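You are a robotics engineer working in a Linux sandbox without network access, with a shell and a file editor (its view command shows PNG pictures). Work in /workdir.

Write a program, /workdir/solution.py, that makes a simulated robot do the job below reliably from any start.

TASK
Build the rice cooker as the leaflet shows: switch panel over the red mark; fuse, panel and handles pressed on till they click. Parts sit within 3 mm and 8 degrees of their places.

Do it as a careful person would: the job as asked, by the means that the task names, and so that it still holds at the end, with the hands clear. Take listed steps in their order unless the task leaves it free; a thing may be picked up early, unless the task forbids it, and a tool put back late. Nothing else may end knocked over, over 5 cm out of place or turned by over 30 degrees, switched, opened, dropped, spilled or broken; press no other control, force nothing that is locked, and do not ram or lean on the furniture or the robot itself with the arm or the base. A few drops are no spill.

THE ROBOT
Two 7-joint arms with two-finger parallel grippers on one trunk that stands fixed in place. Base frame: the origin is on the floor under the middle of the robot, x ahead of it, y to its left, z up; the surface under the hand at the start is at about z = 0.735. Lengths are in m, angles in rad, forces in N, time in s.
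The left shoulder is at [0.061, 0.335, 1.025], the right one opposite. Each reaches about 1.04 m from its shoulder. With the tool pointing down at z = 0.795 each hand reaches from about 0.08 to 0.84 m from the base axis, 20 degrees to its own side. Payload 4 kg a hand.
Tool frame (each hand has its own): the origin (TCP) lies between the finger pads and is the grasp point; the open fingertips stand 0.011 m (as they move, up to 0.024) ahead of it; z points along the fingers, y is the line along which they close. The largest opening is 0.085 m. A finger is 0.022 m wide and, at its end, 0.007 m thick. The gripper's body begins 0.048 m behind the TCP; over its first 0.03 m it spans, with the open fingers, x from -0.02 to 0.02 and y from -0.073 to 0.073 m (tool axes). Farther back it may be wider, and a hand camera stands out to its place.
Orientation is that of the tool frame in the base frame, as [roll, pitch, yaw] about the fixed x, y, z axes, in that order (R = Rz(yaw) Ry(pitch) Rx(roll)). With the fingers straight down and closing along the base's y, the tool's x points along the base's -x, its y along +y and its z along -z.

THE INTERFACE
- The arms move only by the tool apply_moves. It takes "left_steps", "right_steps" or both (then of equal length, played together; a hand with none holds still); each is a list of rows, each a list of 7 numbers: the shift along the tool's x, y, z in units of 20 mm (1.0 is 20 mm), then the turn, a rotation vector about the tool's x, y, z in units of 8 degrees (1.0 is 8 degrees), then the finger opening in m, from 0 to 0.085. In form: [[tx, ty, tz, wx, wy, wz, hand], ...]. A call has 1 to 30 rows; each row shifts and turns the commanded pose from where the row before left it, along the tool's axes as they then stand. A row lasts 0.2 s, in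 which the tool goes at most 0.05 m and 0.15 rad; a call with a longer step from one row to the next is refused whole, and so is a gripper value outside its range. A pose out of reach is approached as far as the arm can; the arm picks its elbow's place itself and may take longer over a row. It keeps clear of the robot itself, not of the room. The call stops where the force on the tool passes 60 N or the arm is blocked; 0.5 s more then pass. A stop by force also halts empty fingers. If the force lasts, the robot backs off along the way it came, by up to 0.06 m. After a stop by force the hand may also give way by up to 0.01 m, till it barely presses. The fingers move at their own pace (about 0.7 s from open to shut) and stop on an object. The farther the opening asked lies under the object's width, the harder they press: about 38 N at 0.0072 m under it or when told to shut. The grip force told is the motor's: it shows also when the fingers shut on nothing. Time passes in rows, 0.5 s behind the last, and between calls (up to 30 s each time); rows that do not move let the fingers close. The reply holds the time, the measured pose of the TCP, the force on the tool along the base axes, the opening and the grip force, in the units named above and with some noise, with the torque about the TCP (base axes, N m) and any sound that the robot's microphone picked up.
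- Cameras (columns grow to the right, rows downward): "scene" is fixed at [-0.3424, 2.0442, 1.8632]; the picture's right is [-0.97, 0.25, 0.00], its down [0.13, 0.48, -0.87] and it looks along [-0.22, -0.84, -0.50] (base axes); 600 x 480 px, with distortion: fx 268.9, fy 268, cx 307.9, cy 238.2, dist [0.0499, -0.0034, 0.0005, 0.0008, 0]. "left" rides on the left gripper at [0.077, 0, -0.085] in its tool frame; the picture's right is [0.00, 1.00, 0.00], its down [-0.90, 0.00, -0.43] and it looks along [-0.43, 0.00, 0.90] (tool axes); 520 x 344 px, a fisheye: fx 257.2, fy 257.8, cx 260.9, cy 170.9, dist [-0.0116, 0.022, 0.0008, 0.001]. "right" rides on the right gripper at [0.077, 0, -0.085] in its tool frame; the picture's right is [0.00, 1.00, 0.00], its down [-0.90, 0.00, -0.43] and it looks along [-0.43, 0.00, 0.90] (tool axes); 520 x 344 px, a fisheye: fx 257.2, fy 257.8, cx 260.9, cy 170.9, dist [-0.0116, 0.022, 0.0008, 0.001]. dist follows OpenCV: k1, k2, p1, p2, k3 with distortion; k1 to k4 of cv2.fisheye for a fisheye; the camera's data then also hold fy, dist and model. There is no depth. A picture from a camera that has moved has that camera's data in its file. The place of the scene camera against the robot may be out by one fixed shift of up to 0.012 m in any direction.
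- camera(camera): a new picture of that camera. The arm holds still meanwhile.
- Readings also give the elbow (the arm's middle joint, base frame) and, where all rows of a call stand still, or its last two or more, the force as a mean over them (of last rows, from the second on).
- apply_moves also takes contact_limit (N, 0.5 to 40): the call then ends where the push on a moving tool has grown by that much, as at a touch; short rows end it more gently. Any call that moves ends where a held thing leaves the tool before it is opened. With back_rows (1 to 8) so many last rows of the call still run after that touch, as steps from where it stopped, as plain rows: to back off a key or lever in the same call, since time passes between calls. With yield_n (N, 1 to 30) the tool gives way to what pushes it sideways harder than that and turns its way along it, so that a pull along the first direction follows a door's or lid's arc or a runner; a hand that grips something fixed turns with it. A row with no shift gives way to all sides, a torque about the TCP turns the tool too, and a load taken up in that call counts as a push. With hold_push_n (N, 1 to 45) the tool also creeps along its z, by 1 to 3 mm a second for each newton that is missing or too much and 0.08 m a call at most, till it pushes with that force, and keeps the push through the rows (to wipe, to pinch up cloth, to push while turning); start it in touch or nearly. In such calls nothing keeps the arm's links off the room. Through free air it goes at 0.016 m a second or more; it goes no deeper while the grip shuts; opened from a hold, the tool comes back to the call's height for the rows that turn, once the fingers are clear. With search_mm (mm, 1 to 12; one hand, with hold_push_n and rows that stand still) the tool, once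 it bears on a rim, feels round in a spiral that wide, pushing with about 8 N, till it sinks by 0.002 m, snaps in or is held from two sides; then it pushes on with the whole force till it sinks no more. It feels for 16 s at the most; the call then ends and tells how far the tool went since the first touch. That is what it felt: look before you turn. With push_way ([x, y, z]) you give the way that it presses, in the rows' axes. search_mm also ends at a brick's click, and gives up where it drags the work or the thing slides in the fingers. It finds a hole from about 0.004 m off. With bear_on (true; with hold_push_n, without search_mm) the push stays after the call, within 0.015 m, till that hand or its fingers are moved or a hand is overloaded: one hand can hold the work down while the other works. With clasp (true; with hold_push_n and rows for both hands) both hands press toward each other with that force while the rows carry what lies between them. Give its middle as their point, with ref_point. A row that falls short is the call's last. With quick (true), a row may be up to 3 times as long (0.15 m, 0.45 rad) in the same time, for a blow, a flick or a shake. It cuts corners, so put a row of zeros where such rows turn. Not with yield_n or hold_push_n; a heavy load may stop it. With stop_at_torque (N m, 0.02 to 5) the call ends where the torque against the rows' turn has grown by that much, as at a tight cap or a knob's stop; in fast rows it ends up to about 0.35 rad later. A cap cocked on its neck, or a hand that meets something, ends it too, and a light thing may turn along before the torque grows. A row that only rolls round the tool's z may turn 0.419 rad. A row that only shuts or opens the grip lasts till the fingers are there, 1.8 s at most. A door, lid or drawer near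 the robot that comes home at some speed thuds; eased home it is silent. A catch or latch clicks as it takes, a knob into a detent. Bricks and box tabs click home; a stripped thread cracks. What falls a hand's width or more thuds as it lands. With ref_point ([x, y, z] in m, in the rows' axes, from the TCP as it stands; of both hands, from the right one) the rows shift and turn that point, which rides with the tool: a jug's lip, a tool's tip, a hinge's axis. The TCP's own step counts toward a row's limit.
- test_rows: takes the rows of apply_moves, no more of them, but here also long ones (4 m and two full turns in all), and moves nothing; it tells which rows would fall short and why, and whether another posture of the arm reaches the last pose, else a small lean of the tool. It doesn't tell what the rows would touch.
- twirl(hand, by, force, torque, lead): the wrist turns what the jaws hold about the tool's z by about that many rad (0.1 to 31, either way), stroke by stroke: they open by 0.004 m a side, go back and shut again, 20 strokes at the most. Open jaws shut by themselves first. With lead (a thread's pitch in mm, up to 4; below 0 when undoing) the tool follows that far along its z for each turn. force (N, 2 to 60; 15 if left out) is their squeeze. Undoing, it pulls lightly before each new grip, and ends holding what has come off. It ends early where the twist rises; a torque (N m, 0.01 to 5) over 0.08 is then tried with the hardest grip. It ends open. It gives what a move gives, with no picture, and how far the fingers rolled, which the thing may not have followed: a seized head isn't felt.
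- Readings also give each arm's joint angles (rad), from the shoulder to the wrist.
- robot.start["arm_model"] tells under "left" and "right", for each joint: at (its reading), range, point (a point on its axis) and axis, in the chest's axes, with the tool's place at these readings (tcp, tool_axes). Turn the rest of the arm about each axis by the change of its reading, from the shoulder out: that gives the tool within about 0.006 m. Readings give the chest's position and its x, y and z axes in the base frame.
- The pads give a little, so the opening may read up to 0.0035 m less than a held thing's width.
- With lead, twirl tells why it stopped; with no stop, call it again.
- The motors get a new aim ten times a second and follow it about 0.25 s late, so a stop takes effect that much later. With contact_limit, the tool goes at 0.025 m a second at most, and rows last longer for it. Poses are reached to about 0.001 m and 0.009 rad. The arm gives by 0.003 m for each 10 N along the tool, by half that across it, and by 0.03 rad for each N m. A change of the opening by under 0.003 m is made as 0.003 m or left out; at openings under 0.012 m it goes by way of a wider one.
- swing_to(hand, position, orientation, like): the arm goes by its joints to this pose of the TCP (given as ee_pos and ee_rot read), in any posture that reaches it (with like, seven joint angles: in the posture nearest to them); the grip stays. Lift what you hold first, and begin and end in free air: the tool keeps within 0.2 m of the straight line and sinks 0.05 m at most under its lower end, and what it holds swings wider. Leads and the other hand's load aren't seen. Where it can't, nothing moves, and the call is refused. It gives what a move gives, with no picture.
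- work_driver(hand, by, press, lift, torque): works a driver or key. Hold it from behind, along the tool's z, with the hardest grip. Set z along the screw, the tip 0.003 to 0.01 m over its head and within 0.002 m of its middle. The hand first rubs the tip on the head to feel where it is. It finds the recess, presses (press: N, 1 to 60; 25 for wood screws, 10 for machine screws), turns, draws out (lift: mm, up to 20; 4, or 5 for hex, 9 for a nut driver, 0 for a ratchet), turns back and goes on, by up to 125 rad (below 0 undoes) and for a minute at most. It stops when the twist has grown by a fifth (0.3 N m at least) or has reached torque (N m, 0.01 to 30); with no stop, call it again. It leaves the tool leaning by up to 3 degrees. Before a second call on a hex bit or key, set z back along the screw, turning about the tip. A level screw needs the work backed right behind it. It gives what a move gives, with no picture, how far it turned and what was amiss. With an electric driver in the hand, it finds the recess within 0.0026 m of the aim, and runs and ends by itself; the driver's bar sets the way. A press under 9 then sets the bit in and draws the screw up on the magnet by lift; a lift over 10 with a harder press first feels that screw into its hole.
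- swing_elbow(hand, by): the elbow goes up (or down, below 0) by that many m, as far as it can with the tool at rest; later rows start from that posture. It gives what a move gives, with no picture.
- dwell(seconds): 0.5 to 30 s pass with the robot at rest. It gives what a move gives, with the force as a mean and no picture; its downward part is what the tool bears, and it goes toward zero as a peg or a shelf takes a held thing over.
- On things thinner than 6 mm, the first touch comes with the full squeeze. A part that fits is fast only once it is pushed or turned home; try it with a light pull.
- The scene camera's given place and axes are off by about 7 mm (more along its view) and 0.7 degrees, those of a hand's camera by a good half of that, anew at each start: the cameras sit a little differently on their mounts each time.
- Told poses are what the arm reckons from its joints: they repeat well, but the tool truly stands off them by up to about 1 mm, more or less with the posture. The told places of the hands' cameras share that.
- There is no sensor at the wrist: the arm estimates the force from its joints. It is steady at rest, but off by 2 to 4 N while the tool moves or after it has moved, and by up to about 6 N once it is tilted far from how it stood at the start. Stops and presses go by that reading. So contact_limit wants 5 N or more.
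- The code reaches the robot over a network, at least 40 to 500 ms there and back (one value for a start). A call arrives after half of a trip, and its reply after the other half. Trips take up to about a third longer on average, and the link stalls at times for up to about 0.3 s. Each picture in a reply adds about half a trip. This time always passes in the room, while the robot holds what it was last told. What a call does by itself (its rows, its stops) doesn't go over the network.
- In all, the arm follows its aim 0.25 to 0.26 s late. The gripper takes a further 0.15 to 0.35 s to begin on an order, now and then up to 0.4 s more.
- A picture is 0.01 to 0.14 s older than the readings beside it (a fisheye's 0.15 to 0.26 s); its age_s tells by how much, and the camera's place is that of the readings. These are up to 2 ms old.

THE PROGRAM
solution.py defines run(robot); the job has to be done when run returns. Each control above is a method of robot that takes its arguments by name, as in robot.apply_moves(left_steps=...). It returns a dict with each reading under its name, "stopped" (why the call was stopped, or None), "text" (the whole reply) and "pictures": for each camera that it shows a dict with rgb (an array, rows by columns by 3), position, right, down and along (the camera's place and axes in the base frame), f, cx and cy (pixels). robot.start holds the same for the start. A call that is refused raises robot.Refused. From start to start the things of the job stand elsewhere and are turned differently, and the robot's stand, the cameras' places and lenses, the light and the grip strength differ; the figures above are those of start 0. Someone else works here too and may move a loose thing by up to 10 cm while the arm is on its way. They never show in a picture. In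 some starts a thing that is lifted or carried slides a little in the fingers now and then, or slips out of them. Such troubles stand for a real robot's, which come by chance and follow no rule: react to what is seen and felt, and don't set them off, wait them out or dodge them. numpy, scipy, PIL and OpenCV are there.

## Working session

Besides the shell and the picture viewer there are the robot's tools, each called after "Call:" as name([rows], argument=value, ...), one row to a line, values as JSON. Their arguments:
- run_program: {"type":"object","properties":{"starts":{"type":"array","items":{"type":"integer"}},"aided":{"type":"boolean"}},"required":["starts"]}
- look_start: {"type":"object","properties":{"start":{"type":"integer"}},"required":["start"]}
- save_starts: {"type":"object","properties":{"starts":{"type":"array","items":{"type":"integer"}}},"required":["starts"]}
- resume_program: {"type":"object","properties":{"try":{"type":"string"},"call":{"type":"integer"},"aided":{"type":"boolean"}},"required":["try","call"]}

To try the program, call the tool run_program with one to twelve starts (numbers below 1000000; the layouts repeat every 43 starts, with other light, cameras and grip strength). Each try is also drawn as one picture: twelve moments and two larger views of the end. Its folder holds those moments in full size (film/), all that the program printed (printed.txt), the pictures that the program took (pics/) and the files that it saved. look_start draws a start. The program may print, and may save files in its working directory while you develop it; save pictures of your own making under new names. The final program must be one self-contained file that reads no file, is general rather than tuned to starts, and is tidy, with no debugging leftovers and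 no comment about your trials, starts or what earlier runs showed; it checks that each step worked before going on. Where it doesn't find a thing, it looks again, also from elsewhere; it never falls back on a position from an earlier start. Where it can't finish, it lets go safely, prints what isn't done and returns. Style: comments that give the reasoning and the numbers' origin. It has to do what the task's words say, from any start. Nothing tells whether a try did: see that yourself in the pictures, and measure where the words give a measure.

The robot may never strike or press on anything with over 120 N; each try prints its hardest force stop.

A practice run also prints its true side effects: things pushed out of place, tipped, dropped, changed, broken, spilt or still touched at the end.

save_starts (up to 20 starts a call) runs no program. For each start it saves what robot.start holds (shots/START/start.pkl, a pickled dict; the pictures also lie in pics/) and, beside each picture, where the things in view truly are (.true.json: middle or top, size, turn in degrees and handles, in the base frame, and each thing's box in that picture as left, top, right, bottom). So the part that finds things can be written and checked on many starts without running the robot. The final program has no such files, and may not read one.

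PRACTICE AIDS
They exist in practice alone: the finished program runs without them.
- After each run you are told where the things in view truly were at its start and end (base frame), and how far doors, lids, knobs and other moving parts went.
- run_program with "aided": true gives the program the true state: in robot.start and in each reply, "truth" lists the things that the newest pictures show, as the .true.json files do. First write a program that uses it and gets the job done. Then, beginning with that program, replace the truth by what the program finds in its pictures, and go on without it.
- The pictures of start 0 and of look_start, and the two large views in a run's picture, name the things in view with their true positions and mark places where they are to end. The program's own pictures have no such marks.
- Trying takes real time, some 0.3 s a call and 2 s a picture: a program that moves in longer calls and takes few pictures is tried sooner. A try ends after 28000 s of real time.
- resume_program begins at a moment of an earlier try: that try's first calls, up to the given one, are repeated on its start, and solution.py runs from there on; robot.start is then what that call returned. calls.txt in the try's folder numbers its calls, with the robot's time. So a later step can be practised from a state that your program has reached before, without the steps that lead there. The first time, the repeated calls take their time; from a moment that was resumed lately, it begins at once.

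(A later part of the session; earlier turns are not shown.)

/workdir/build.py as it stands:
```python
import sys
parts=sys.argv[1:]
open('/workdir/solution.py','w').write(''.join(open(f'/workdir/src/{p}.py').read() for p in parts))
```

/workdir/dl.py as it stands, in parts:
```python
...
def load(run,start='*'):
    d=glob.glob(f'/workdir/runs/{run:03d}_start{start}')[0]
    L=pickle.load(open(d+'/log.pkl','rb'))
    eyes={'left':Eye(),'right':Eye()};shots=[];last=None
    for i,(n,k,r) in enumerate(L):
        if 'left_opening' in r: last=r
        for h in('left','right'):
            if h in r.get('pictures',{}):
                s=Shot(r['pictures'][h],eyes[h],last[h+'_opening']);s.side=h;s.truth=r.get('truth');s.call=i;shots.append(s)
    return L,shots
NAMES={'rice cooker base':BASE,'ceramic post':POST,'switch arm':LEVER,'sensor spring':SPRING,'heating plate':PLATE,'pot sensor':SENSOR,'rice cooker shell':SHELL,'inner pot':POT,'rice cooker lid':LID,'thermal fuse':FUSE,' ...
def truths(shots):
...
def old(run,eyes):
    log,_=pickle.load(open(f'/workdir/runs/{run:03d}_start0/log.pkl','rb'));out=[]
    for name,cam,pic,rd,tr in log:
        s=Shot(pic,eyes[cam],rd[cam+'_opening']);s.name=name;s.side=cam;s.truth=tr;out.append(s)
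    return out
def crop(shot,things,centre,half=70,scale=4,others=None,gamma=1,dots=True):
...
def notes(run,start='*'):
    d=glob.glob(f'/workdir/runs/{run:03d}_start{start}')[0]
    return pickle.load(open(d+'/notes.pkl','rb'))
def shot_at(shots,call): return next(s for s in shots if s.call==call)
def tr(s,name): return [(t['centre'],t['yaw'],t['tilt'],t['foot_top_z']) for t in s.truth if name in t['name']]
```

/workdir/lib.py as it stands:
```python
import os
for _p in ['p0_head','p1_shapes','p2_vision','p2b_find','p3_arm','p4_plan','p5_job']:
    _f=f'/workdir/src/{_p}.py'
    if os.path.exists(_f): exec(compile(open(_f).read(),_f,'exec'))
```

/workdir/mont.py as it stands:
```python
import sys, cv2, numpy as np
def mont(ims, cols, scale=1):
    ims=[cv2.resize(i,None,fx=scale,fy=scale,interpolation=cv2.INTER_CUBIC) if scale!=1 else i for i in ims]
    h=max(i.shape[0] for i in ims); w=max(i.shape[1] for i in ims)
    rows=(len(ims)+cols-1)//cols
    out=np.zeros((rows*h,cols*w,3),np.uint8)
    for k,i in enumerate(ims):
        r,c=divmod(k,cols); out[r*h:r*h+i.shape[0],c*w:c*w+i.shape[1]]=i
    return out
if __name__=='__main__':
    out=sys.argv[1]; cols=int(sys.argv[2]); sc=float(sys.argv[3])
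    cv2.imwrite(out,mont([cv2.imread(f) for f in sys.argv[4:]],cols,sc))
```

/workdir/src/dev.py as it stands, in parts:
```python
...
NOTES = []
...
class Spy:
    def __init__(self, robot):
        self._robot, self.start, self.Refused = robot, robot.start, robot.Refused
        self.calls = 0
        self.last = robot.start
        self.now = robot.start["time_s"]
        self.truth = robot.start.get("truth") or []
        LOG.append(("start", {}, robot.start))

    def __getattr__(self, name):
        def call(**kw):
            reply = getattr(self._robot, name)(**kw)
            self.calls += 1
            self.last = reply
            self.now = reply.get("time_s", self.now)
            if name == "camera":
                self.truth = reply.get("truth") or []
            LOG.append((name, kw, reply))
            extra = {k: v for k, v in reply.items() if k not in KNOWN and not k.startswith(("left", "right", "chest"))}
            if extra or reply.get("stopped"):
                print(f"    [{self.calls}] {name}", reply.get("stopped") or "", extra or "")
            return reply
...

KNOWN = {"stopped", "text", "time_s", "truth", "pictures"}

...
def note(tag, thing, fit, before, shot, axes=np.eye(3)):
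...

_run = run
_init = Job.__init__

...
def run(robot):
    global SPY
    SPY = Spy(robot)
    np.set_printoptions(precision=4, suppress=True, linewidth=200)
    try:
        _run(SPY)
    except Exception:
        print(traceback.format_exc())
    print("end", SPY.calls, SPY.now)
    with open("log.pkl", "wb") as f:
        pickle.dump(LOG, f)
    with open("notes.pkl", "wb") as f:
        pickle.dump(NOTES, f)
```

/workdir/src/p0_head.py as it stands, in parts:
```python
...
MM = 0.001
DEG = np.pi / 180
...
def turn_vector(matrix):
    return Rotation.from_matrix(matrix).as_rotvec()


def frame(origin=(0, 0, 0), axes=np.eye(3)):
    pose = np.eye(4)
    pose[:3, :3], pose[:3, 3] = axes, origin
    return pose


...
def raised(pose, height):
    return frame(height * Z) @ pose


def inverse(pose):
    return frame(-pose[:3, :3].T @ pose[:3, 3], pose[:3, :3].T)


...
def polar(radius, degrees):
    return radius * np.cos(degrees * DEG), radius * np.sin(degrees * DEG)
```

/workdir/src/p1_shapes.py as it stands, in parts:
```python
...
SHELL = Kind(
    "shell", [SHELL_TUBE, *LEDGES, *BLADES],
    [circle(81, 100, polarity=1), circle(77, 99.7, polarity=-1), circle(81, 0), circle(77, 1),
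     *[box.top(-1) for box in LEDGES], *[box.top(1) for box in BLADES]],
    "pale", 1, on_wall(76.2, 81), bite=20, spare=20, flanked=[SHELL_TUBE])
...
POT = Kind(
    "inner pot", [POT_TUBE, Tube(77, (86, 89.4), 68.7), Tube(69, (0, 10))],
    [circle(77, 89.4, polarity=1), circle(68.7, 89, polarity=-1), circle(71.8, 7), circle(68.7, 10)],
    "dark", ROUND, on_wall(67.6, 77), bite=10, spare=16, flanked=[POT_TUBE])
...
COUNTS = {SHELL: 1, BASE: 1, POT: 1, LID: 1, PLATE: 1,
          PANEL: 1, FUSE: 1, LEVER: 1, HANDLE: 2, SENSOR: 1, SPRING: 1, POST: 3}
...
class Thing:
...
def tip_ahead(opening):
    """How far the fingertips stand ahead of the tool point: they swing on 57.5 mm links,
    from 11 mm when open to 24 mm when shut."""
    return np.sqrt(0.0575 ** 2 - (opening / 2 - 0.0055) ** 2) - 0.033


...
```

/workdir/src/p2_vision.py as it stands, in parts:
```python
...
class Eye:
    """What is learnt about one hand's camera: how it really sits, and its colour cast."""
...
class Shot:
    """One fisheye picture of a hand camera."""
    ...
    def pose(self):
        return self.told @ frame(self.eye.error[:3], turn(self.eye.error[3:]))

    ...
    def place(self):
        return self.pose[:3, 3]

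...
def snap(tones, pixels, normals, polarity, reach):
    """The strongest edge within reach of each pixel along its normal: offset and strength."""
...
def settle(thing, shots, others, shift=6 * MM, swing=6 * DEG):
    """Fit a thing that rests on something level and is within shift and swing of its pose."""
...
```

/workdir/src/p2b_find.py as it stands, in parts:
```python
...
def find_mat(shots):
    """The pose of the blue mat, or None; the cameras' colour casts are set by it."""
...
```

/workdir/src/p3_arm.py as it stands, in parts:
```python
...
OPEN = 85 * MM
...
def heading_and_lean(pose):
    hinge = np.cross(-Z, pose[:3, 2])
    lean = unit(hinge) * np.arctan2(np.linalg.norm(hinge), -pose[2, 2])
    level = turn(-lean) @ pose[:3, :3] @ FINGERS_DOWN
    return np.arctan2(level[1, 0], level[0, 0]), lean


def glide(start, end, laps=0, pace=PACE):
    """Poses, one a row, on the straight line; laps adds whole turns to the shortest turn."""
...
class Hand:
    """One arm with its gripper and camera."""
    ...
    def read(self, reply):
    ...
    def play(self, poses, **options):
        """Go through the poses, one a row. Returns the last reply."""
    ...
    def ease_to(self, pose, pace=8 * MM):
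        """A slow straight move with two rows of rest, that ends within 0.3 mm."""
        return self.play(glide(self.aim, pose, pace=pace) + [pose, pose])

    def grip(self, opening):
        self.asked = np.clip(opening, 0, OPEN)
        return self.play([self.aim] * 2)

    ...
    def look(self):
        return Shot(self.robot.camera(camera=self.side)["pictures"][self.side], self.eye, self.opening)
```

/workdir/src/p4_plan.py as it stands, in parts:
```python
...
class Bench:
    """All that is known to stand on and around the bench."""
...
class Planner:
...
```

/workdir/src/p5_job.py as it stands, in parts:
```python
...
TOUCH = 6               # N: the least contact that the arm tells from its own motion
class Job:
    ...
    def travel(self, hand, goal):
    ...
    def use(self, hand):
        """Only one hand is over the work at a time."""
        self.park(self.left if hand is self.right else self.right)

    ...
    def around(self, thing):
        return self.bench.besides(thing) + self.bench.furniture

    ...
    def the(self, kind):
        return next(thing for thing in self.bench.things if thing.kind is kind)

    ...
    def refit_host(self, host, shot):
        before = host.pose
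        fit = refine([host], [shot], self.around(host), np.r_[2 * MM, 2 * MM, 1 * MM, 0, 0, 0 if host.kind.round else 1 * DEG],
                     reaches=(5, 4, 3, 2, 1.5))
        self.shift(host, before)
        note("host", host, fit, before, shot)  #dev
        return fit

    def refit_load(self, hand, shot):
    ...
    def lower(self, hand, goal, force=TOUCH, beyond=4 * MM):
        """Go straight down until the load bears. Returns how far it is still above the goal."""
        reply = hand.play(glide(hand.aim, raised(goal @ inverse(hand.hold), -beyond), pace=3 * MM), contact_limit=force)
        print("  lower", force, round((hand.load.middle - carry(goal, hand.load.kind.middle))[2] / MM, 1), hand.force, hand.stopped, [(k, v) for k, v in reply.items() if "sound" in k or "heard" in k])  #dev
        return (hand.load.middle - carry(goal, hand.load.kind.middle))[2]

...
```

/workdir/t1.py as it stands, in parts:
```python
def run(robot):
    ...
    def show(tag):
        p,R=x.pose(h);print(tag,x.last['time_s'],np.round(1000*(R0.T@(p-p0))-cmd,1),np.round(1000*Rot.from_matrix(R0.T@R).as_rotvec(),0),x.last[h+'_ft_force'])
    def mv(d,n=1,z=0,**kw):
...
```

View /workdir/v/a.png

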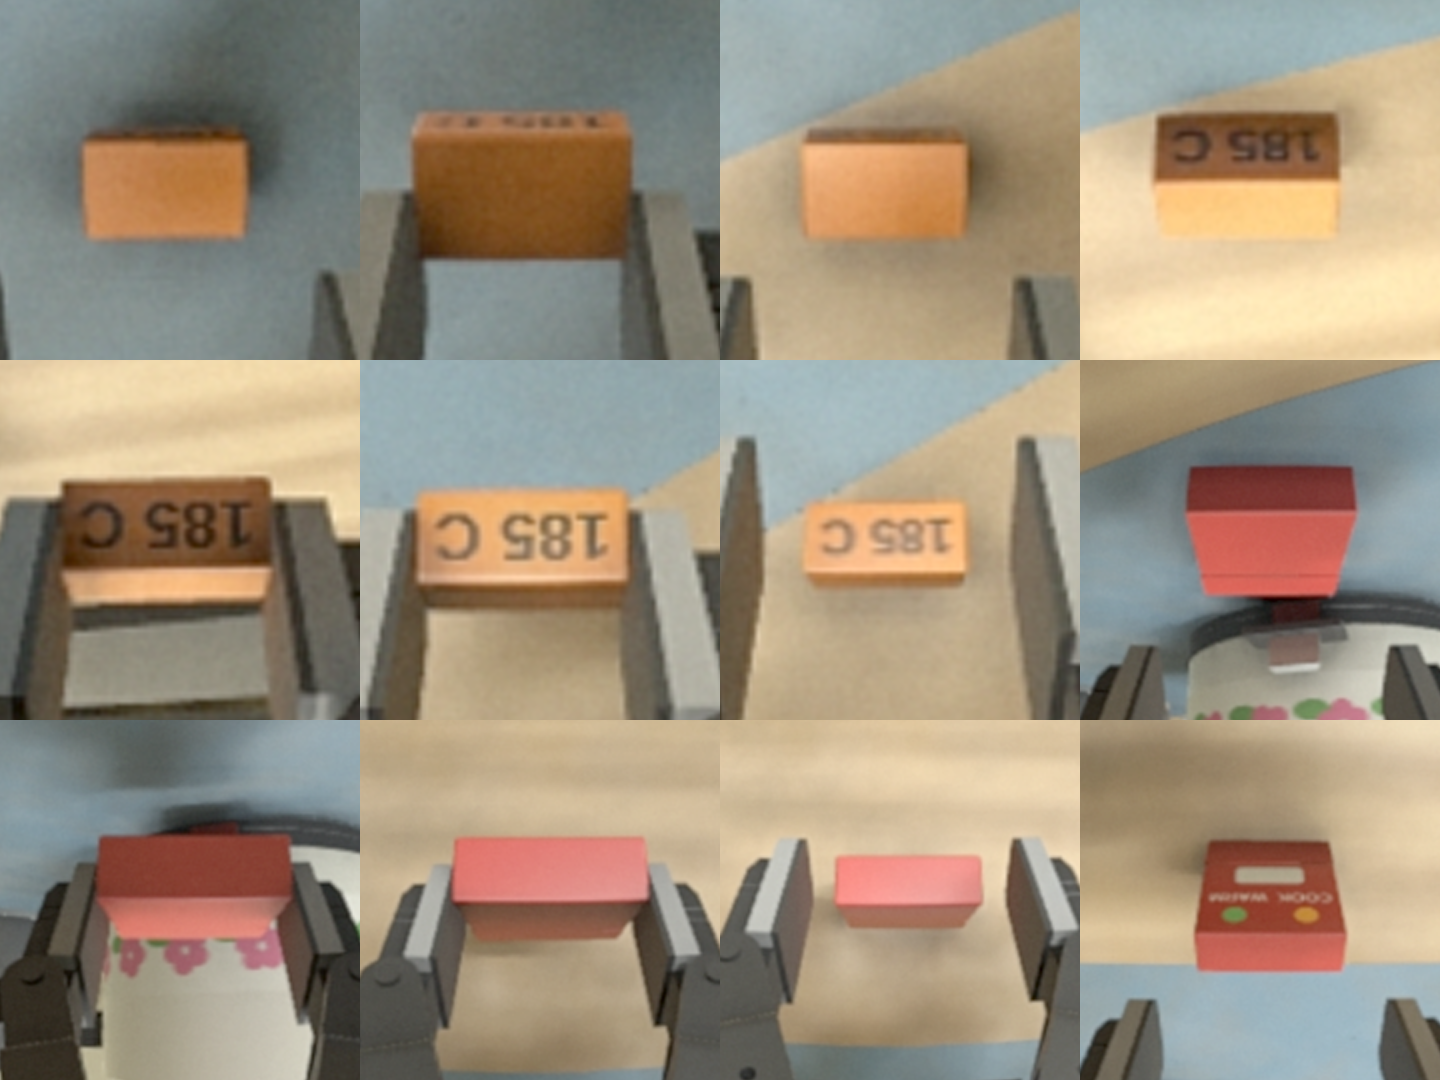

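```bash
cd /workdir && ls runs/00[1-7]_start0 runs/002_start0/pics | head -80; python - <<'EOF'
from dl import *
eyes={'left':Eye(),'right':Eye()}
for run in range(1,8):
    try:
        S=old(run,eyes); print(run,[(s.name,np.round(s.place,2).tolist()) for s in S if s.place[0]>0.66][:12])
    except Exception as e: print(run,e)
EOF
```

```text
runs/003_start0:
calls.txt
film
film.png
log.pkl
pics
printed.txt
solution.py

runs/004_start0:
calls.txt
film
film.png
log.pkl
pics
printed.txt
solution.py

runs/005_start0:
calls.txt
film
film.png
log.pkl
pics
printed.txt
solution.py

runs/006_start0:
calls.txt
film
film.png
log.pkl
pics
printed.txt
solution.py

runs/007_start0:
calls.txt
film
film.png
pics
printed.txt
solution.py
1 [Errno 2] No such file or directory: '/workdir/runs/001_start0/log.pkl'
2 [Errno 2] No such file or directory: '/workdir/runs/002_start0/log.pkl'
3 too many values to unpack (expected 2)
4 too many values to unpack (expected 2)
5 [('base', [0.69, -0.1, 0.92]), ('sensor', [0.7, -0.22, 0.88]), ('sensor', [0.66, -0.24, 0.83]), ('fuse', [0.68, -0.13, 0.85]), ('fuse', [0.71, -0.18, 0.84]), ('pot', [0.67, -0.41, 1.03])]
6 [('shell', [0.68, 0.26, 0.96])]
7 [Errno 2] No such file or directory: '/workdir/runs/007_start0/log.pkl'ls: cannot access 'runs/002_start0/pics': No such file or directory
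```

```bash
cd /workdir && ls runs runs/001*/pics runs/003_start0/pics pics | head -90; python - <<'EOF'
import glob,cv2
from mont import mont
f=sorted(glob.glob('/workdir/runs/003_start0/pics/*.png'))
print(len(f))
cv2.imwrite('/workdir/v/a.png',mont([cv2.imread(x) for x in f if 'scene' not in x][:24],6,0.5))
EOF
```

```text
pics:

runs:
002_start1
003_start0
004_start0
005_start0
006_start0
007_start0
008_start2
009_start2
010_start0
010_start14
010_start15
010_start17
010_start18
010_start3
010_start4
010_start5
011_start0

runs/003_start0/pics:
000_left.json
000_left.png
000_right.json
000_right.png
000_scene.json
000_scene.png
003_right.json
003_right.png
006_right.json
006_right.png
007_scene.json
007_scene.png
6ls: cannot access 'runs/001*/pics': No such file or directory
```

View /workdir/v/a.png

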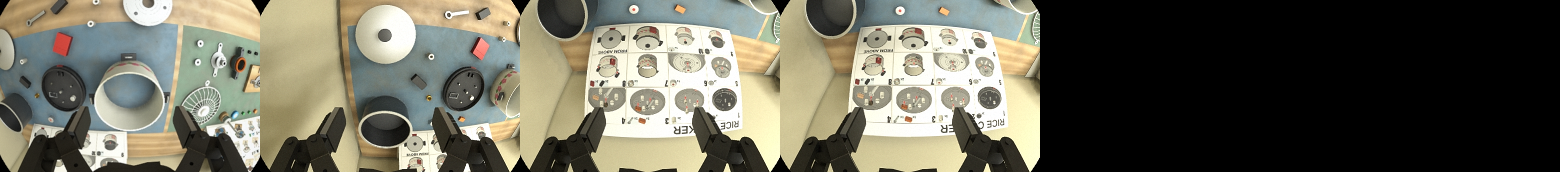

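```bash
cd /workdir && python - <<'EOF'
import glob,cv2
from mont import mont
f=sorted(glob.glob('/workdir/runs/004_start0/pics/*.png'))
print(f)
im=cv2.imread('/workdir/runs/003_start0/pics/003_right.png')[::-1,::-1]
cv2.imwrite('/workdir/v/a.png',cv2.resize(im[70:310,80:410],None,fx=4,fy=4,interpolation=cv2.INTER_CUBIC))
cv2.imwrite('/workdir/v/b.png',mont([cv2.imread(x) for x in f if 'scene' not in x][:24],6,0.5))
EOF
```

```text
['/workdir/runs/004_start0/pics/000_left.png', '/workdir/runs/004_start0/pics/000_right.png', '/workdir/runs/004_start0/pics/000_scene.png', '/workdir/runs/004_start0/pics/005_right.png', '/workdir/runs/004_start0/pics/007_right.png', '/workdir/runs/004_start0/pics/009_right.png', '/workdir/runs/004_start0/pics/011_right.png', '/workdir/runs/004_start0/pics/014_right.png', '/workdir/runs/004_start0/pics/016_right.png', '/workdir/runs/004_start0/pics/020_right.png', '/workdir/runs/004_start0/pics/022_right.png', '/workdir/runs/004_start0/pics/025_right.png', '/workdir/runs/004_start0/pics/027_right.png', '/workdir/runs/004_start0/pics/029_right.png', '/workdir/runs/004_start0/pics/032_right.png']
```

View /workdir/v/a.png

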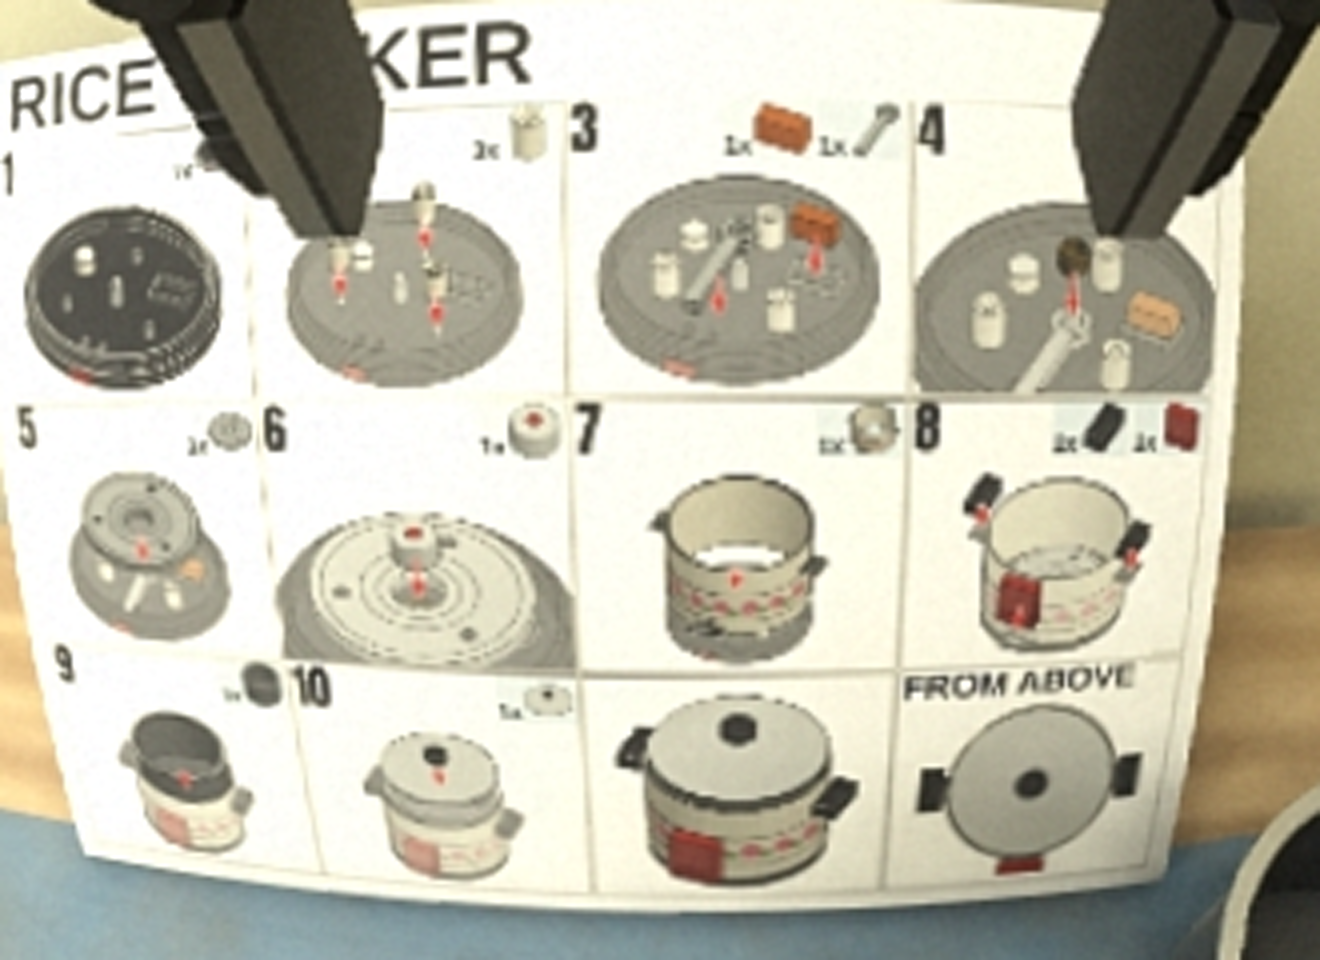

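View /workdir/v/b.png

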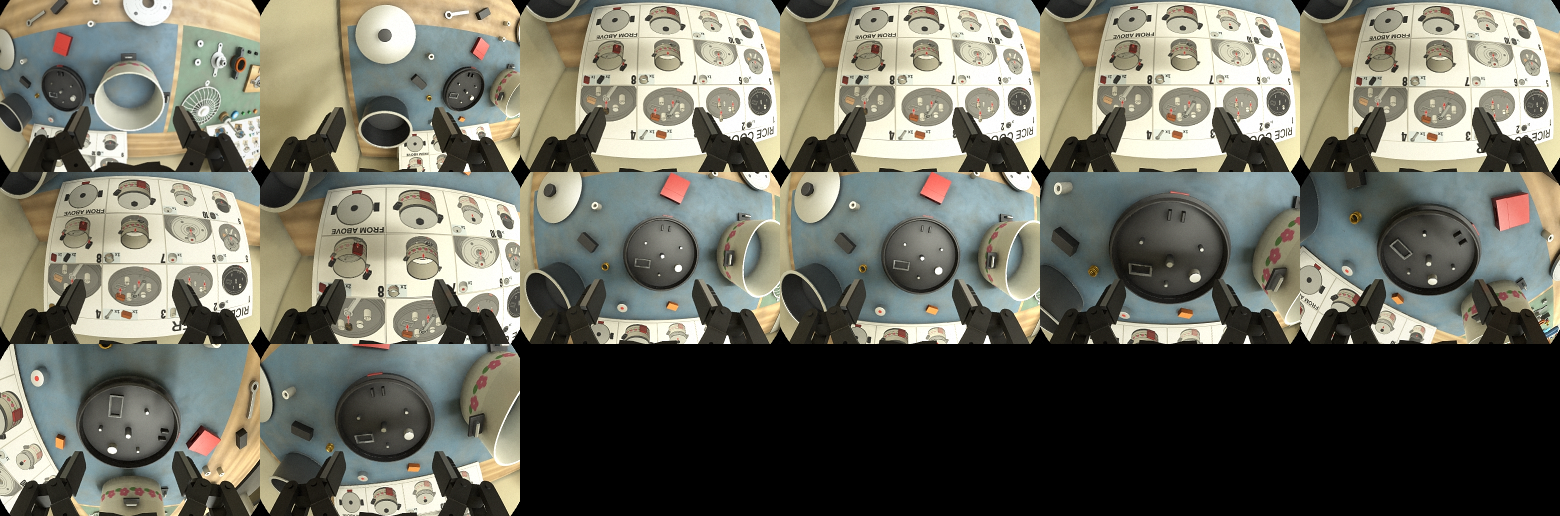

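```bash
cd /workdir && python - <<'EOF'
import re
s=open('src/dev.py').read()
s=s.replace('''            extra = {k: v for k, v in reply.items() if k not in KNOWN and not k.startswith(("left", "right", "chest"))}
            if extra or reply.get("stopped"):
                print(f"    [{self.calls}] {name}", reply.get("stopped") or "", extra or "")''',
'''            extra = {k: v for k, v in reply.items() if k not in KNOWN and not k.startswith(("left", "right", "chest", "stopped in"))}
            why = reply.get("stopped") or ""
            if "changed by as much as was asked" in why:
                why = ""
            if extra or why:
                print(f"    [{self.calls}] {name}", why, extra or "")''')
s=s.replace('KNOWN = {"stopped", "text", "time_s", "truth", "pictures"}','KNOWN = {"stopped", "text", "time_s", "truth", "pictures", "taken"}')
s=s.replace('''_run = run
''','''SNAPS = {}
RESUME = None


def snapshot(job, label):
    things = job.bench.things
    SNAPS[SPY.calls] = dict(
        label=label, mat=job.bench.mat, start={k: v for k, v in FIRST.items() if k != "truth"},
        things=[(t.kind.name, t.pose, things.index(t.host) if t.host else None) for t in things],
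        hands=[(h.aim, h.asked, h.eye.error, h.eye.gain, h.pose, h.angles, h.opening) for h in job.hands])


def restore(robot, snap):
    global JOB, FIRST
    FIRST = robot.start = snap["start"]
    job = Job(robot)
    kinds = {k.name: k for k in COUNTS}
    if not hasattr(job, "bench") or job.bench is None:
        job.bench = Bench(snap["mat"], job.hands)
        job.planner = Planner(job.bench)
    job.bench.things[:] = [Thing(kinds[name], pose) for name, pose, _ in snap["things"]]
    for thing, (_, _, host) in zip(job.bench.things, snap["things"]):
        thing.host = None if host is None else job.bench.things[host]
    for h, values in zip(job.hands, snap["hands"]):
        h.aim, h.asked, h.eye.error, h.eye.gain, h.pose, h.angles, h.opening = values
    return job


_run = run
''')
s=s.replace('''    SPY = Spy(robot)
''','''    global FIRST
    SPY = Spy(robot)
    FIRST = robot.start
''')
s=s.replace('''        _run(SPY)
''','''        if RESUME:
            SPY.calls = RESUME[1]
            experiment(restore(SPY, pickle.load(open(f"/workdir/runs/{RESUME[0]}/snaps.pkl", "rb"))[RESUME[1]]))
        else:
            _run(SPY)
''')
s=s.replace('''        pickle.dump(NOTES, f)
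''','''        pickle.dump(NOTES, f)
    with open("snaps.pkl", "wb") as f:
        pickle.dump(SNAPS, f)
''')
s=s.replace('self.now = robot.start["time_s"]','self.now = robot.start.get("time_s", 0)')
open('src/dev.py','w').write(s)
EOF
cat > t2.py <<'EOF'
from dl import *
L,S=load(11);N=notes(11)
call=302
n=[x for x in N if x[0]==call][-1]
things=n[6]+[(n[2],n[3])]
names=[t[0] for t in things]
host=lambda nm:None if nm in('base','inner pot','lid') else names.index('shell' if nm in('side handle','switch panel') else 'heating plate' if nm=='pot sensor' else 'base')
class R:pass
r=R();r.start=L[0][2]
hands=[Hand(r,h) for h in('left','right')]
mat=find_mat([Shot(r.start['pictures'][h.side],h.eye,OPEN) for h in hands])
last=[x[2] for x in L[:call+1] if 'left_opening' in x[2]][-1]
err={}
for x in N: err[shot_at(S,x[0]).side]=x[5]
H=[]
for h in hands:
    h.read(last);H.append((h.pose,min(h.opening,OPEN),err[h.side],h.eye.gain,h.pose,h.angles,h.opening))
print(err)
pickle.dump({call:dict(mat=mat,start=r.start,things=[(a,b,host(a)) for a,b in things],hands=H)},open('runs/011_start0/snaps.pkl','wb'))
print(L[311][2]['right_ft_force'],L[311][2]['right_torque'],L[308][2]['right_ft_force'],L[308][2]['right_torque'])
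for i in (206,208,209,213,214,313,314,315,316):print(i,L[i][0],[ (L[i][2].get(h+'_ft_force'),L[i][2].get(h+'_torque')) for h in('left','right')])
EOF
python t2.py; sed -n 298,304p runs/011_start0/calls.txt | cut -c1-150
cat > src/x.py <<'EOF'


RESUME = ("011_start0", 302)


def truth_of(name):
    return [(t["centre"], t["tilt"], t["foot_top_z"]) for t in SPY.truth if name in t["name"]]


def rim_grip(pot, angle, lean, flip):
    """Tool pose in the world: outer fingertip on the wall, outer pad on the flange's lower edge."""
    out = np.array([*polar(1, angle), 0])
    a = lean * DEG
    z = -np.sin(a) * out - np.cos(a) * Z
    y = np.cos(a) * out - np.sin(a) * Z
    depth = 5.2 * MM / np.tan(a)
    A, C = 68.0 * MM * out + 89.4 * MM * Z, 71.8 * MM * out + (86 * MM - depth) * Z
    width = (C - A) @ y
    tip = C - y * width / 2
    y = y * flip
    return frame(pot.pose[:3, 3] + tip - tip_ahead(width) * z, np.array([np.cross(y, z), y, z]).T), width


def experiment(job):
    pot, shell, hand = job.the(POT), job.the(SHELL), job.right
    job.use(hand)
    for lean in (27, 20):
        pick, width = rim_grip(pot, 180, lean, 1)
        if np.cos(heading_and_lean(pick)[0] - 90 * DEG) < 0:
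            pick, width = rim_grip(pot, 180, lean, -1)
        hand.asked = 30 * MM
        back = pick @ frame(-45 * MM * Z)
        job.travel(hand, back)
        shot, before = hand.look(), pot.pose
        note("pick", pot, settle(pot, [shot], job.around(pot)), before, shot)
        shift = pot.pose[:3, 3] - before[:3, 3]
        pick = frame(shift) @ pick
        hand.ease_to(pick @ frame(-30 * MM * Z))
        hand.play(glide(hand.aim, pick, pace=5 * MM) + [pick], contact_limit=TOUCH)
        hand.grip(0)
        hand.look()
        print("width", width, hand.opening, hand.force, truth_of("inner pot"))
        hand.load, hand.hold = pot, inverse(hand.pose) @ pot.pose
        hand.ease_to(raised(pick, 40 * MM))
        hand.look()
        print("lifted", hand.opening, hand.force, SPY.last.get("right_torque"), truth_of("inner pot"))
        job.robot.dwell(seconds=8)
        hand.look()
        print("later", truth_of("inner pot"))
        if lean == 20:
            break
        job.lower(hand, before)
        hand.load = None
        hand.grip(30 * MM)
        hand.ease_to(hand.aim @ frame(-45 * MM * Z))
        pot.pose = before
    job.refit_load(hand, hand.look())
    if truth_of("inner pot")[0][1] > 6:
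        return
    goal = frame(shell.pose[:3, 3] + 22 * MM * Z, pot.pose[:3, :3])
    job.travel(hand, raised(goal @ inverse(hand.hold), 95 * MM))
    hand.play([hand.aim] * 2)
    shot = hand.look()
    job.refit_load(hand, shot)
    job.refit_host(shell, shot)
    goal = frame(shell.pose[:3, 3] + 22 * MM * Z, goal[:3, :3])
    hand.ease_to(raised(goal @ inverse(hand.hold), 87 * MM))
    job.lower(hand, goal)
    hand.look()
    print("down", truth_of("inner pot"), truth_of("shell"))
    hand.load = None
    hand.grip(hand.opening + 10 * MM)
    hand.look()
    print("open", truth_of("inner pot"), truth_of("shell"))
    hand.ease_to(hand.aim @ frame(-45 * MM * Z))
    hand.look()
    print("off", truth_of("inner pot"), truth_of("shell"), truth_of("base"), truth_of("sensor"))
EOF
python build.py p0_head p1_shapes p2_vision p2b_find p3_arm p4_plan p5_job dev x
```

```text
{'right': array([0.0017, 0.0013, 0.0026, 0.0002, 0.0026, 0.0017]), 'left': array([-0.0016,  0.0004, -0.0055, -0.0041,  0.005 ,  0.0029])}
[-0.7, -0.9, -1.4] [0.05, -0.19, -0.05] [-1.2, -0.6, 1.5] [0.08, -0.31, 0.06]
206 apply_moves [([-0.5, 0.2, -1.1], [0.08, 0.03, -0.03]), ([0.6, -0.7, 0.6], [0.11, 0.07, -0.04])]
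208 apply_moves [([-1.0, -0.4, 0.1], [0.12, -0.11, 0.04]), ([0.6, -0.7, 0.6], [0.1, 0.07, -0.04])]
209 apply_moves [([-0.3, 1.0, -3.0], [-0.05, 0.36, -0.17]), ([0.3, -0.8, 0.7], [0.15, 0.02, -0.04])]
213 apply_moves [([-0.7, -0.9, -3.0], [0.19, 0.08, 0.0]), ([-0.5, -0.6, -0.2], [0.02, -0.14, -0.01])]
214 apply_moves [([-0.8, -0.8, -3.9], [0.2, 0.09, 0.0]), ([-0.5, -0.6, -0.2], [0.04, -0.15, -0.01])]
313 apply_moves [([-2.0, -1.1, 0.2], [0.42, -0.25, -0.08]), ([0.3, -1.6, -1.6], [0.2, 0.06, -0.03])]
314 apply_moves [([-1.7, -0.7, 0.4], [0.33, -0.14, -0.03]), ([0.3, -0.9, -2.0], [0.15, 0.02, 0.0])]
315 apply_moves [([-1.6, -0.7, 0.4], [0.32, -0.12, -0.03]), ([-0.8, -1.4, 0.0], [0.25, -0.05, 0.13])]
316 apply_moves [([-1.6, -0.7, 0.3], [0.32, -0.12, -0.03]), ([-0.8, -1.4, 0.0], [0.26, -0.06, 0.12])]
298 526.9 s apply_moves
299 527.2 s camera
300 529.9 s apply_moves
301 532.3 s apply_moves
302 532.6 s camera
303 534.9 s apply_moves
304 541.6 s apply_moves
```

Call:
resume_program(try="011_start0", call=302, aided=true)

```text
start 0: the program ran to its end; ended at 612 s after 39 calls; force stops 0; side effects: none; picture: runs/012_start0/film.png
truly, at the start (base frame, m): rice cooker base middle [0.624, -0.098, 0.748], turned -98.0 degrees; ceramic post middle [0.381, 0.036, 0.746], turned 8.0 degrees; ceramic post middle [0.437, 0.021, 0.746], turned 138.0 degrees; ceramic post middle [0.517, -0.238, 0.746], turned 51.0 degrees; switch arm middle [0.391, -0.163, 0.739], turned -162.0 degrees; sensor spring middle [0.651, -0.224, 0.741], turned 68.0 degrees; heating plate middle [0.386, 0.161, 0.745], turned -135.0 degrees; pot sensor middle [0.754, -0.191, 0.743], turned -153.0 degrees; rice cooker shell middle [0.608, 0.115, 0.785], turned -89.0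 degrees; inner pot middle [0.715, -0.36, 0.78], turned -90.0 degrees; rice cooker lid middle [0.464, -0.358, 0.756], turned -97.0 degrees; thermal fuse middle [0.753, -0.069, 0.741], turned 67.0 degrees; switch panel middle [0.482, -0.07, 0.743], turned -115.0 degrees; side handle middle [0.373, -0.073, 0.744], turned -145.0 degrees; side handle middle [0.595, -0.263, 0.744], turned -42.0 degrees; steel thumb nut middle [0.535, 0.313, 0.741], turned -90.0 degrees
truly, at the end (base frame, m): rice cooker base middle [0.625, -0.098, 0.748], turned -98.0 degrees; rice cooker shell middle [0.615, -0.096, 0.801], turned -98.0 degrees; inner pot middle [0.62, -0.097, 0.818], turned -90.0 degrees; rice cooker lid middle [0.464, -0.358, 0.756], turned -97.0 degrees; switch panel middle [0.533, -0.084, 0.787], turned -98.0 degrees; side handle middle [0.637, -0.004, 0.83], turned -98.0 degrees; side handle middle [0.61, -0.191, 0.83], turned -99.0 degrees; motor end bell middle [0.525, 0.393, 0.754], turned 0.0 degrees; motor stator middle [0.525, 0.478, 0.753], turned 0.0 degrees; rice cooker leaflet middle [0.896, -0.105, 0.868], turned -90.0 degrees; front fan guard middle [0.7, 0.371, 0.754], turned 0.0 degrees
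  [307] pick inner pot 0.52/241 d[ 1.1 -0.1  0. ] r[0. 0. 0.] | true-est [-1.1 -0.7  0.3] tilt 0 z [0.735, 0.824]
width 0.009562626416809768 0.008 [-0.8  0.2  0.5] [([0.718, -0.36, 0.783], 3, [0.735, 0.832])]
lifted 0.008 [ 0.4 -0.6 -3.4] None [([0.718, -0.36, 0.824], 3, [0.775, 0.873])]
later [([0.718, -0.36, 0.824], 4, [0.775, 0.873])]
  lower 6 0.2 [ 0.  -0.5  1.5] stopped in row 15 (right hand): the force on the tool changed by as much as was asked; the commanded pose now lies on the row's line, as far along as the tool got []
  [320] pick inner pot 0.69/228 d[1.1 0.5 0. ] r[0. 0. 0.] | true-est [-0.1 -1.2  0.3] tilt 0 z [0.735, 0.824]
width 0.009620102074380446 0.008 [-1.6  0.   1.7] [([0.718, -0.36, 0.783], 3, [0.735, 0.832])]
lifted 0.008 [ 0.9  0.1 -3.6] None [([0.718, -0.36, 0.823], 3, [0.774, 0.872])]
later [([0.718, -0.36, 0.823], 3, [0.774, 0.872])]
  [329] load inner pot 0.59/186 d[ 0.7 -2.6 -2.3] r[ 3.   0.9 -0.1] | true-est [0.3 0.1 1.4] tilt 3 z [0.774, 0.872]
  [334] load inner pot 0.71/180 d[-0.6 -1.1 -1.1] r[ 0.9 -0.8  0. ] | true-est [ 0.2 -0.4  0.4] tilt 4 z [0.865, 0.963]
  [334] host shell 0.72/141 d[-0.5 -0.6 -0.1] r[-0.   0.   0.3] | true-est [-0.1 -1.6  0.5] tilt 0 z [0.751, 0.851]
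  lower 6 11.1 [-0.1 -0.3  2.5] stopped in row 28 (right hand): the force on the tool changed by as much as was asked; the commanded pose now lies on the row's line, as far along as the tool got []
down [([0.621, -0.097, 0.828], 3, [0.779, 0.877])] [([0.615, -0.096, 0.801], 0, [0.751, 0.851])]
open [([0.62, -0.097, 0.818], 0, [0.774, 0.863])] [([0.615, -0.096, 0.801], 0, [0.751, 0.851])]
off [([0.62, -0.097, 0.818], 0, [0.774, 0.863])] [([0.615, -0.096, 0.801], 0, [0.751, 0.851])] [([0.625, -0.098, 0.748], 0, [0.735, 0.761])] []
end 341 611.8
```

```bash
cd /workdir && cat > t2.py <<'EOF'
from dl import *
L,S=load(12) if False else (pickle.load(open('runs/012_start0/log.pkl','rb')),None)
N=notes(12)
for n in N: print(n[0],n[1],n[2],n[3][:3,3],turn_vector(n[3][:3,:3])/DEG)
ims=[]
for i,(n,k,r) in enumerate(L):
    if i>=18:
        t=[(x['centre'],x['tilt']) for x in r.get('truth',[]) if x['name'] in('inner pot','rice cooker shell')]
        print(i+302,n,r.get('right_ee_pos'),r.get('right_ee_rot'),t)
        if n=='camera': ims.append(r['pictures']['right']['rgb'][...,::-1])
cv2.imwrite('v/a.png',mont(ims,3))
EOF
python t2.py
```

```text
307 pick inner pot [ 0.7161 -0.3593  0.735 ] [ 0.      0.     -0.0766]
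320 pick inner pot [ 0.7161 -0.3588  0.735 ] [ 0.      0.     -0.0766]
329 load inner pot [ 0.7201 -0.3608  0.777 ] [-0.939 -3.118 -0.277]
334 load inner pot [ 0.6271 -0.0936  0.869 ] [-0.0589 -4.1719 -0.2459]
334 host shell [ 0.6245 -0.0958  0.7505] [ -0.0934  -0.0076 -97.8924]
320 camera None None [([0.615, -0.096, 0.801], 0), ([0.716, -0.36, 0.78], 0)]
321 apply_moves [0.6307, -0.3589, 0.8594] [-2.791, -0.001, -1.576] [([0.615, -0.096, 0.801], 0), ([0.716, -0.36, 0.78], 0)]
322 apply_moves [0.6408, -0.359, 0.8315] [-2.792, -0.002, -1.569] [([0.615, -0.096, 0.801], 0), ([0.716, -0.36, 0.78], 0)]
323 apply_moves [0.6403, -0.359, 0.8317] [-2.798, -0.001, -1.568] [([0.615, -0.096, 0.801], 0), ([0.718, -0.359, 0.783], 3)]
324 camera None None [([0.615, -0.096, 0.801], 0), ([0.718, -0.36, 0.783], 3)]
325 apply_moves [0.6403, -0.3596, 0.8714] [-2.796, -0.002, -1.569] [([0.615, -0.096, 0.801], 0), ([0.718, -0.36, 0.823], 3)]
326 camera None None [([0.615, -0.096, 0.801], 0), ([0.718, -0.36, 0.823], 3)]
327 dwell [0.6402, -0.3596, 0.8712] [-2.796, -0.002, -1.569] [([0.615, -0.096, 0.801], 0), ([0.718, -0.36, 0.823], 3)]
328 camera None None [([0.615, -0.096, 0.801], 0), ([0.718, -0.36, 0.823], 3)]
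329 camera None None [([0.615, -0.096, 0.801], 0), ([0.718, -0.36, 0.823], 3)]
330 apply_moves [0.6396, -0.3585, 0.9758] [-2.798, -0.003, -1.567] [([0.615, -0.096, 0.801], 0), ([0.718, -0.359, 0.928], 3)]
331 apply_moves [0.5452, -0.0944, 0.9772] [-2.794, -0.002, -1.573] [([0.615, -0.096, 0.801], 0), ([0.624, -0.095, 0.929], 3)]
332 apply_moves [0.5454, -0.0935, 0.9608] [-2.794, 0.0, -1.571] [([0.615, -0.096, 0.801], 0), ([0.624, -0.094, 0.913], 4)]
333 apply_moves [0.5453, -0.0936, 0.9613] [-2.794, 0.0, -1.571] [([0.615, -0.096, 0.801], 0), ([0.624, -0.094, 0.914], 4)]
334 camera None None [([0.615, -0.096, 0.801], 0), ([0.624, -0.094, 0.914], 4)]
335 apply_moves [0.5447, -0.0941, 0.9534] [-2.81, -0.015, -1.571] [([0.615, -0.096, 0.801], 0), ([0.622, -0.096, 0.904], 3)]
336 apply_moves [0.5436, -0.0951, 0.8766] [-2.81, -0.014, -1.571] [([0.615, -0.096, 0.801], 0), ([0.621, -0.097, 0.828], 3)]
337 camera None None [([0.615, -0.096, 0.801], 0), ([0.621, -0.097, 0.828], 3)]
338 apply_moves [0.5435, -0.0952, 0.8764] [-2.81, -0.015, -1.571] [([0.615, -0.096, 0.801], 0), ([0.62, -0.097, 0.818], 0)]
339 camera None None [([0.615, -0.096, 0.801], 0), ([0.62, -0.097, 0.818], 0)]
340 apply_moves [0.5293, -0.0948, 0.9195] [-2.81, -0.014, -1.571] [([0.615, -0.096, 0.801], 0), ([0.62, -0.097, 0.818], 0)]
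341 camera None None [([0.615, -0.096, 0.801], 0), ([0.62, -0.097, 0.818], 0)]
```

View /workdir/v/a.png

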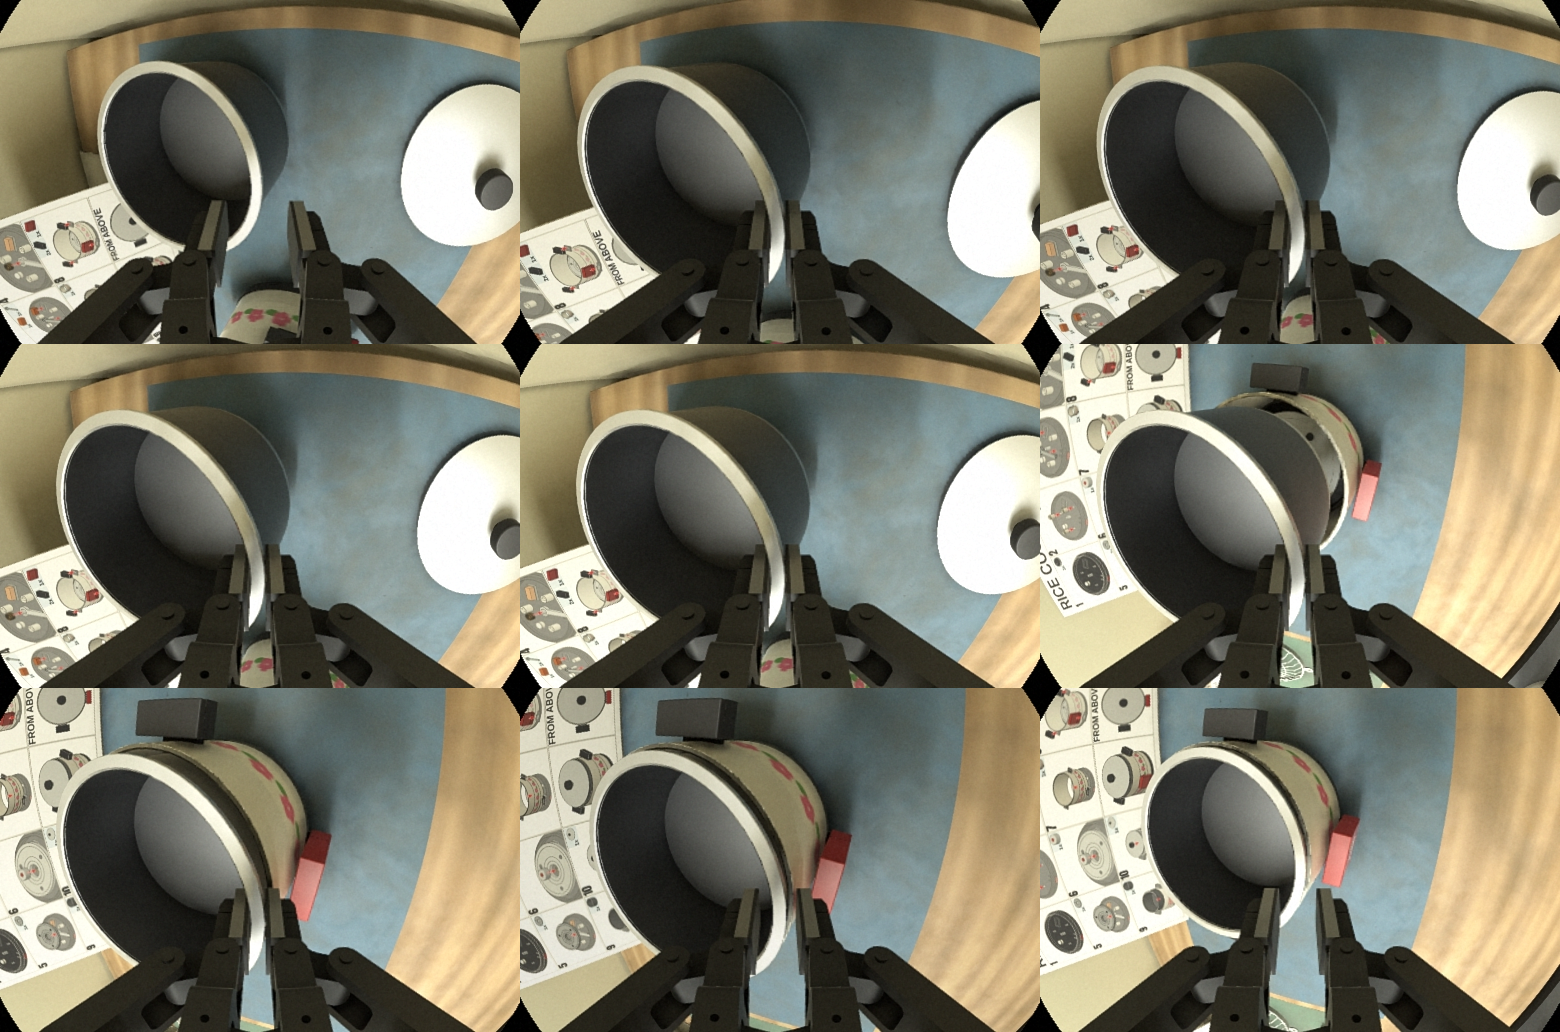

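```bash
cd /workdir && cat > t2.py <<'EOF'
from dl import *
L,S=load(11)
ims=[]
for nm,cs in (('spring',(159,162,165)),('pot sensor',(196,199,202)),('plate',(178,181,184))):
  for c in cs:
    s=shot_at(S,c); print(c,tr(s,nm),tr(s,'base'),s.tool[:3,3])
    ims.append(crop(s,[],np.array(tr(s,nm)[0][0]),half=60 if nm!='plate' else 120,scale=4 if nm!='plate' else 2,gamma=.7))
cv2.imwrite('v/a.png',mont(ims,3,0.8))
for c in (34,161,198): print(L[c][2]['text'][-700:],'\n')
EOF
python t2.py | grep -v "^left\|^chest\|^right_\(elbow\|joint\|torque\)"
```

```text
159 [([0.627, -0.098, 0.788], 74.0, 0, [0.782, 0.794])] [([0.624, -0.098, 0.748], -98.0, 0, [0.735, 0.761])] [ 0.6264 -0.0974  0.8084]
162 [([0.626, -0.098, 0.765], 75.0, 1, [0.758, 0.771])] [([0.625, -0.098, 0.748], -98.0, 0, [0.735, 0.761])] [ 0.6252 -0.0971  0.7852]
165 [([0.625, -0.098, 0.757], 69.0, 0, [0.751, 0.763])] [([0.625, -0.098, 0.748], -98.0, 0, [0.735, 0.761])] [ 0.6261 -0.0971  0.8308]
196 [([0.626, -0.098, 0.803], -147.0, 1, [0.795, 0.811])] [([0.625, -0.098, 0.748], -98.0, 0, [0.735, 0.761])] [ 0.6238 -0.0985  0.8304]
199 [([0.627, -0.097, 0.779], -147.0, 0, [0.771, 0.787])] [([0.625, -0.098, 0.748], -98.0, 0, [0.735, 0.761])] [ 0.6244 -0.0976  0.8067]
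202 [([0.626, -0.097, 0.771], -145.0, 0, [0.763, 0.779])] [([0.625, -0.098, 0.748], -98.0, 0, [0.735, 0.761])] [ 0.6239 -0.0984  0.8521]
178 [([0.625, -0.097, 0.794], -98.0, 0, [0.784, 0.804])] [([0.625, -0.098, 0.748], -98.0, 0, [0.735, 0.761])] [ 0.6376 -0.1284  0.815 ]
181 [([0.625, -0.097, 0.765], -98.0, 0, [0.755, 0.774])] [([0.625, -0.098, 0.748], -98.0, 0, [0.735, 0.761])] [ 0.6381 -0.1285  0.7856]
184 [([0.626, -0.097, 0.764], -98.0, 0, [0.755, 0.774])] [([0.625, -0.098, 0.748], -98.0, 0, [0.735, 0.761])] [ 0.6376 -0.1285  0.8302]
.244, 2.039, -0.021, 1.04, -1.274]
right_ee_pos: [0.6667, -0.1012, 0.7742]
right_ee_rot: [-3.14, -0.003, -1.702]
right_ft_force: [-0.3, -1.4, 3.0]
right_opening: 0.0147
right_grip_force: 23.3
right joints allow a turn about the tool's z of: [1.396, -5.585]
stopped in row 9 (right hand): the force on the tool changed by as much as was asked; the commanded pose now lies on the row's line, as far along as the tool got 

 2.04, -0.023, 1.038, -1.279]
right_ee_pos: [0.6255, -0.0971, 0.7859]
right_ee_rot: [-3.136, -0.011, -0.143]
right_ft_force: [-0.9, -1.0, 0.2]
right_opening: 0.0165
right_grip_force: 29.3
right joints allow a turn about the tool's z of: [2.967, -4.189]
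stopped in row 8 (right hand): the force on the tool changed by as much as was asked; the commanded pose now lies on the row's line, as far along as the tool got 

23, 2.04, -0.023, 1.038, -1.279]
right_ee_pos: [0.6247, -0.0974, 0.8075]
right_ee_rot: [-3.133, -0.113, 0.386]
right_ft_force: [-0.1, -0.9, 0.6]
right_opening: 0.0248
right_grip_force: 36.9
right joints allow a turn about the tool's z of: [3.665, -3.665]
stopped in row 8 (right hand): the force on the tool changed by as much as was asked; the commanded pose now lies on the row's line, as far along as the tool got 
```

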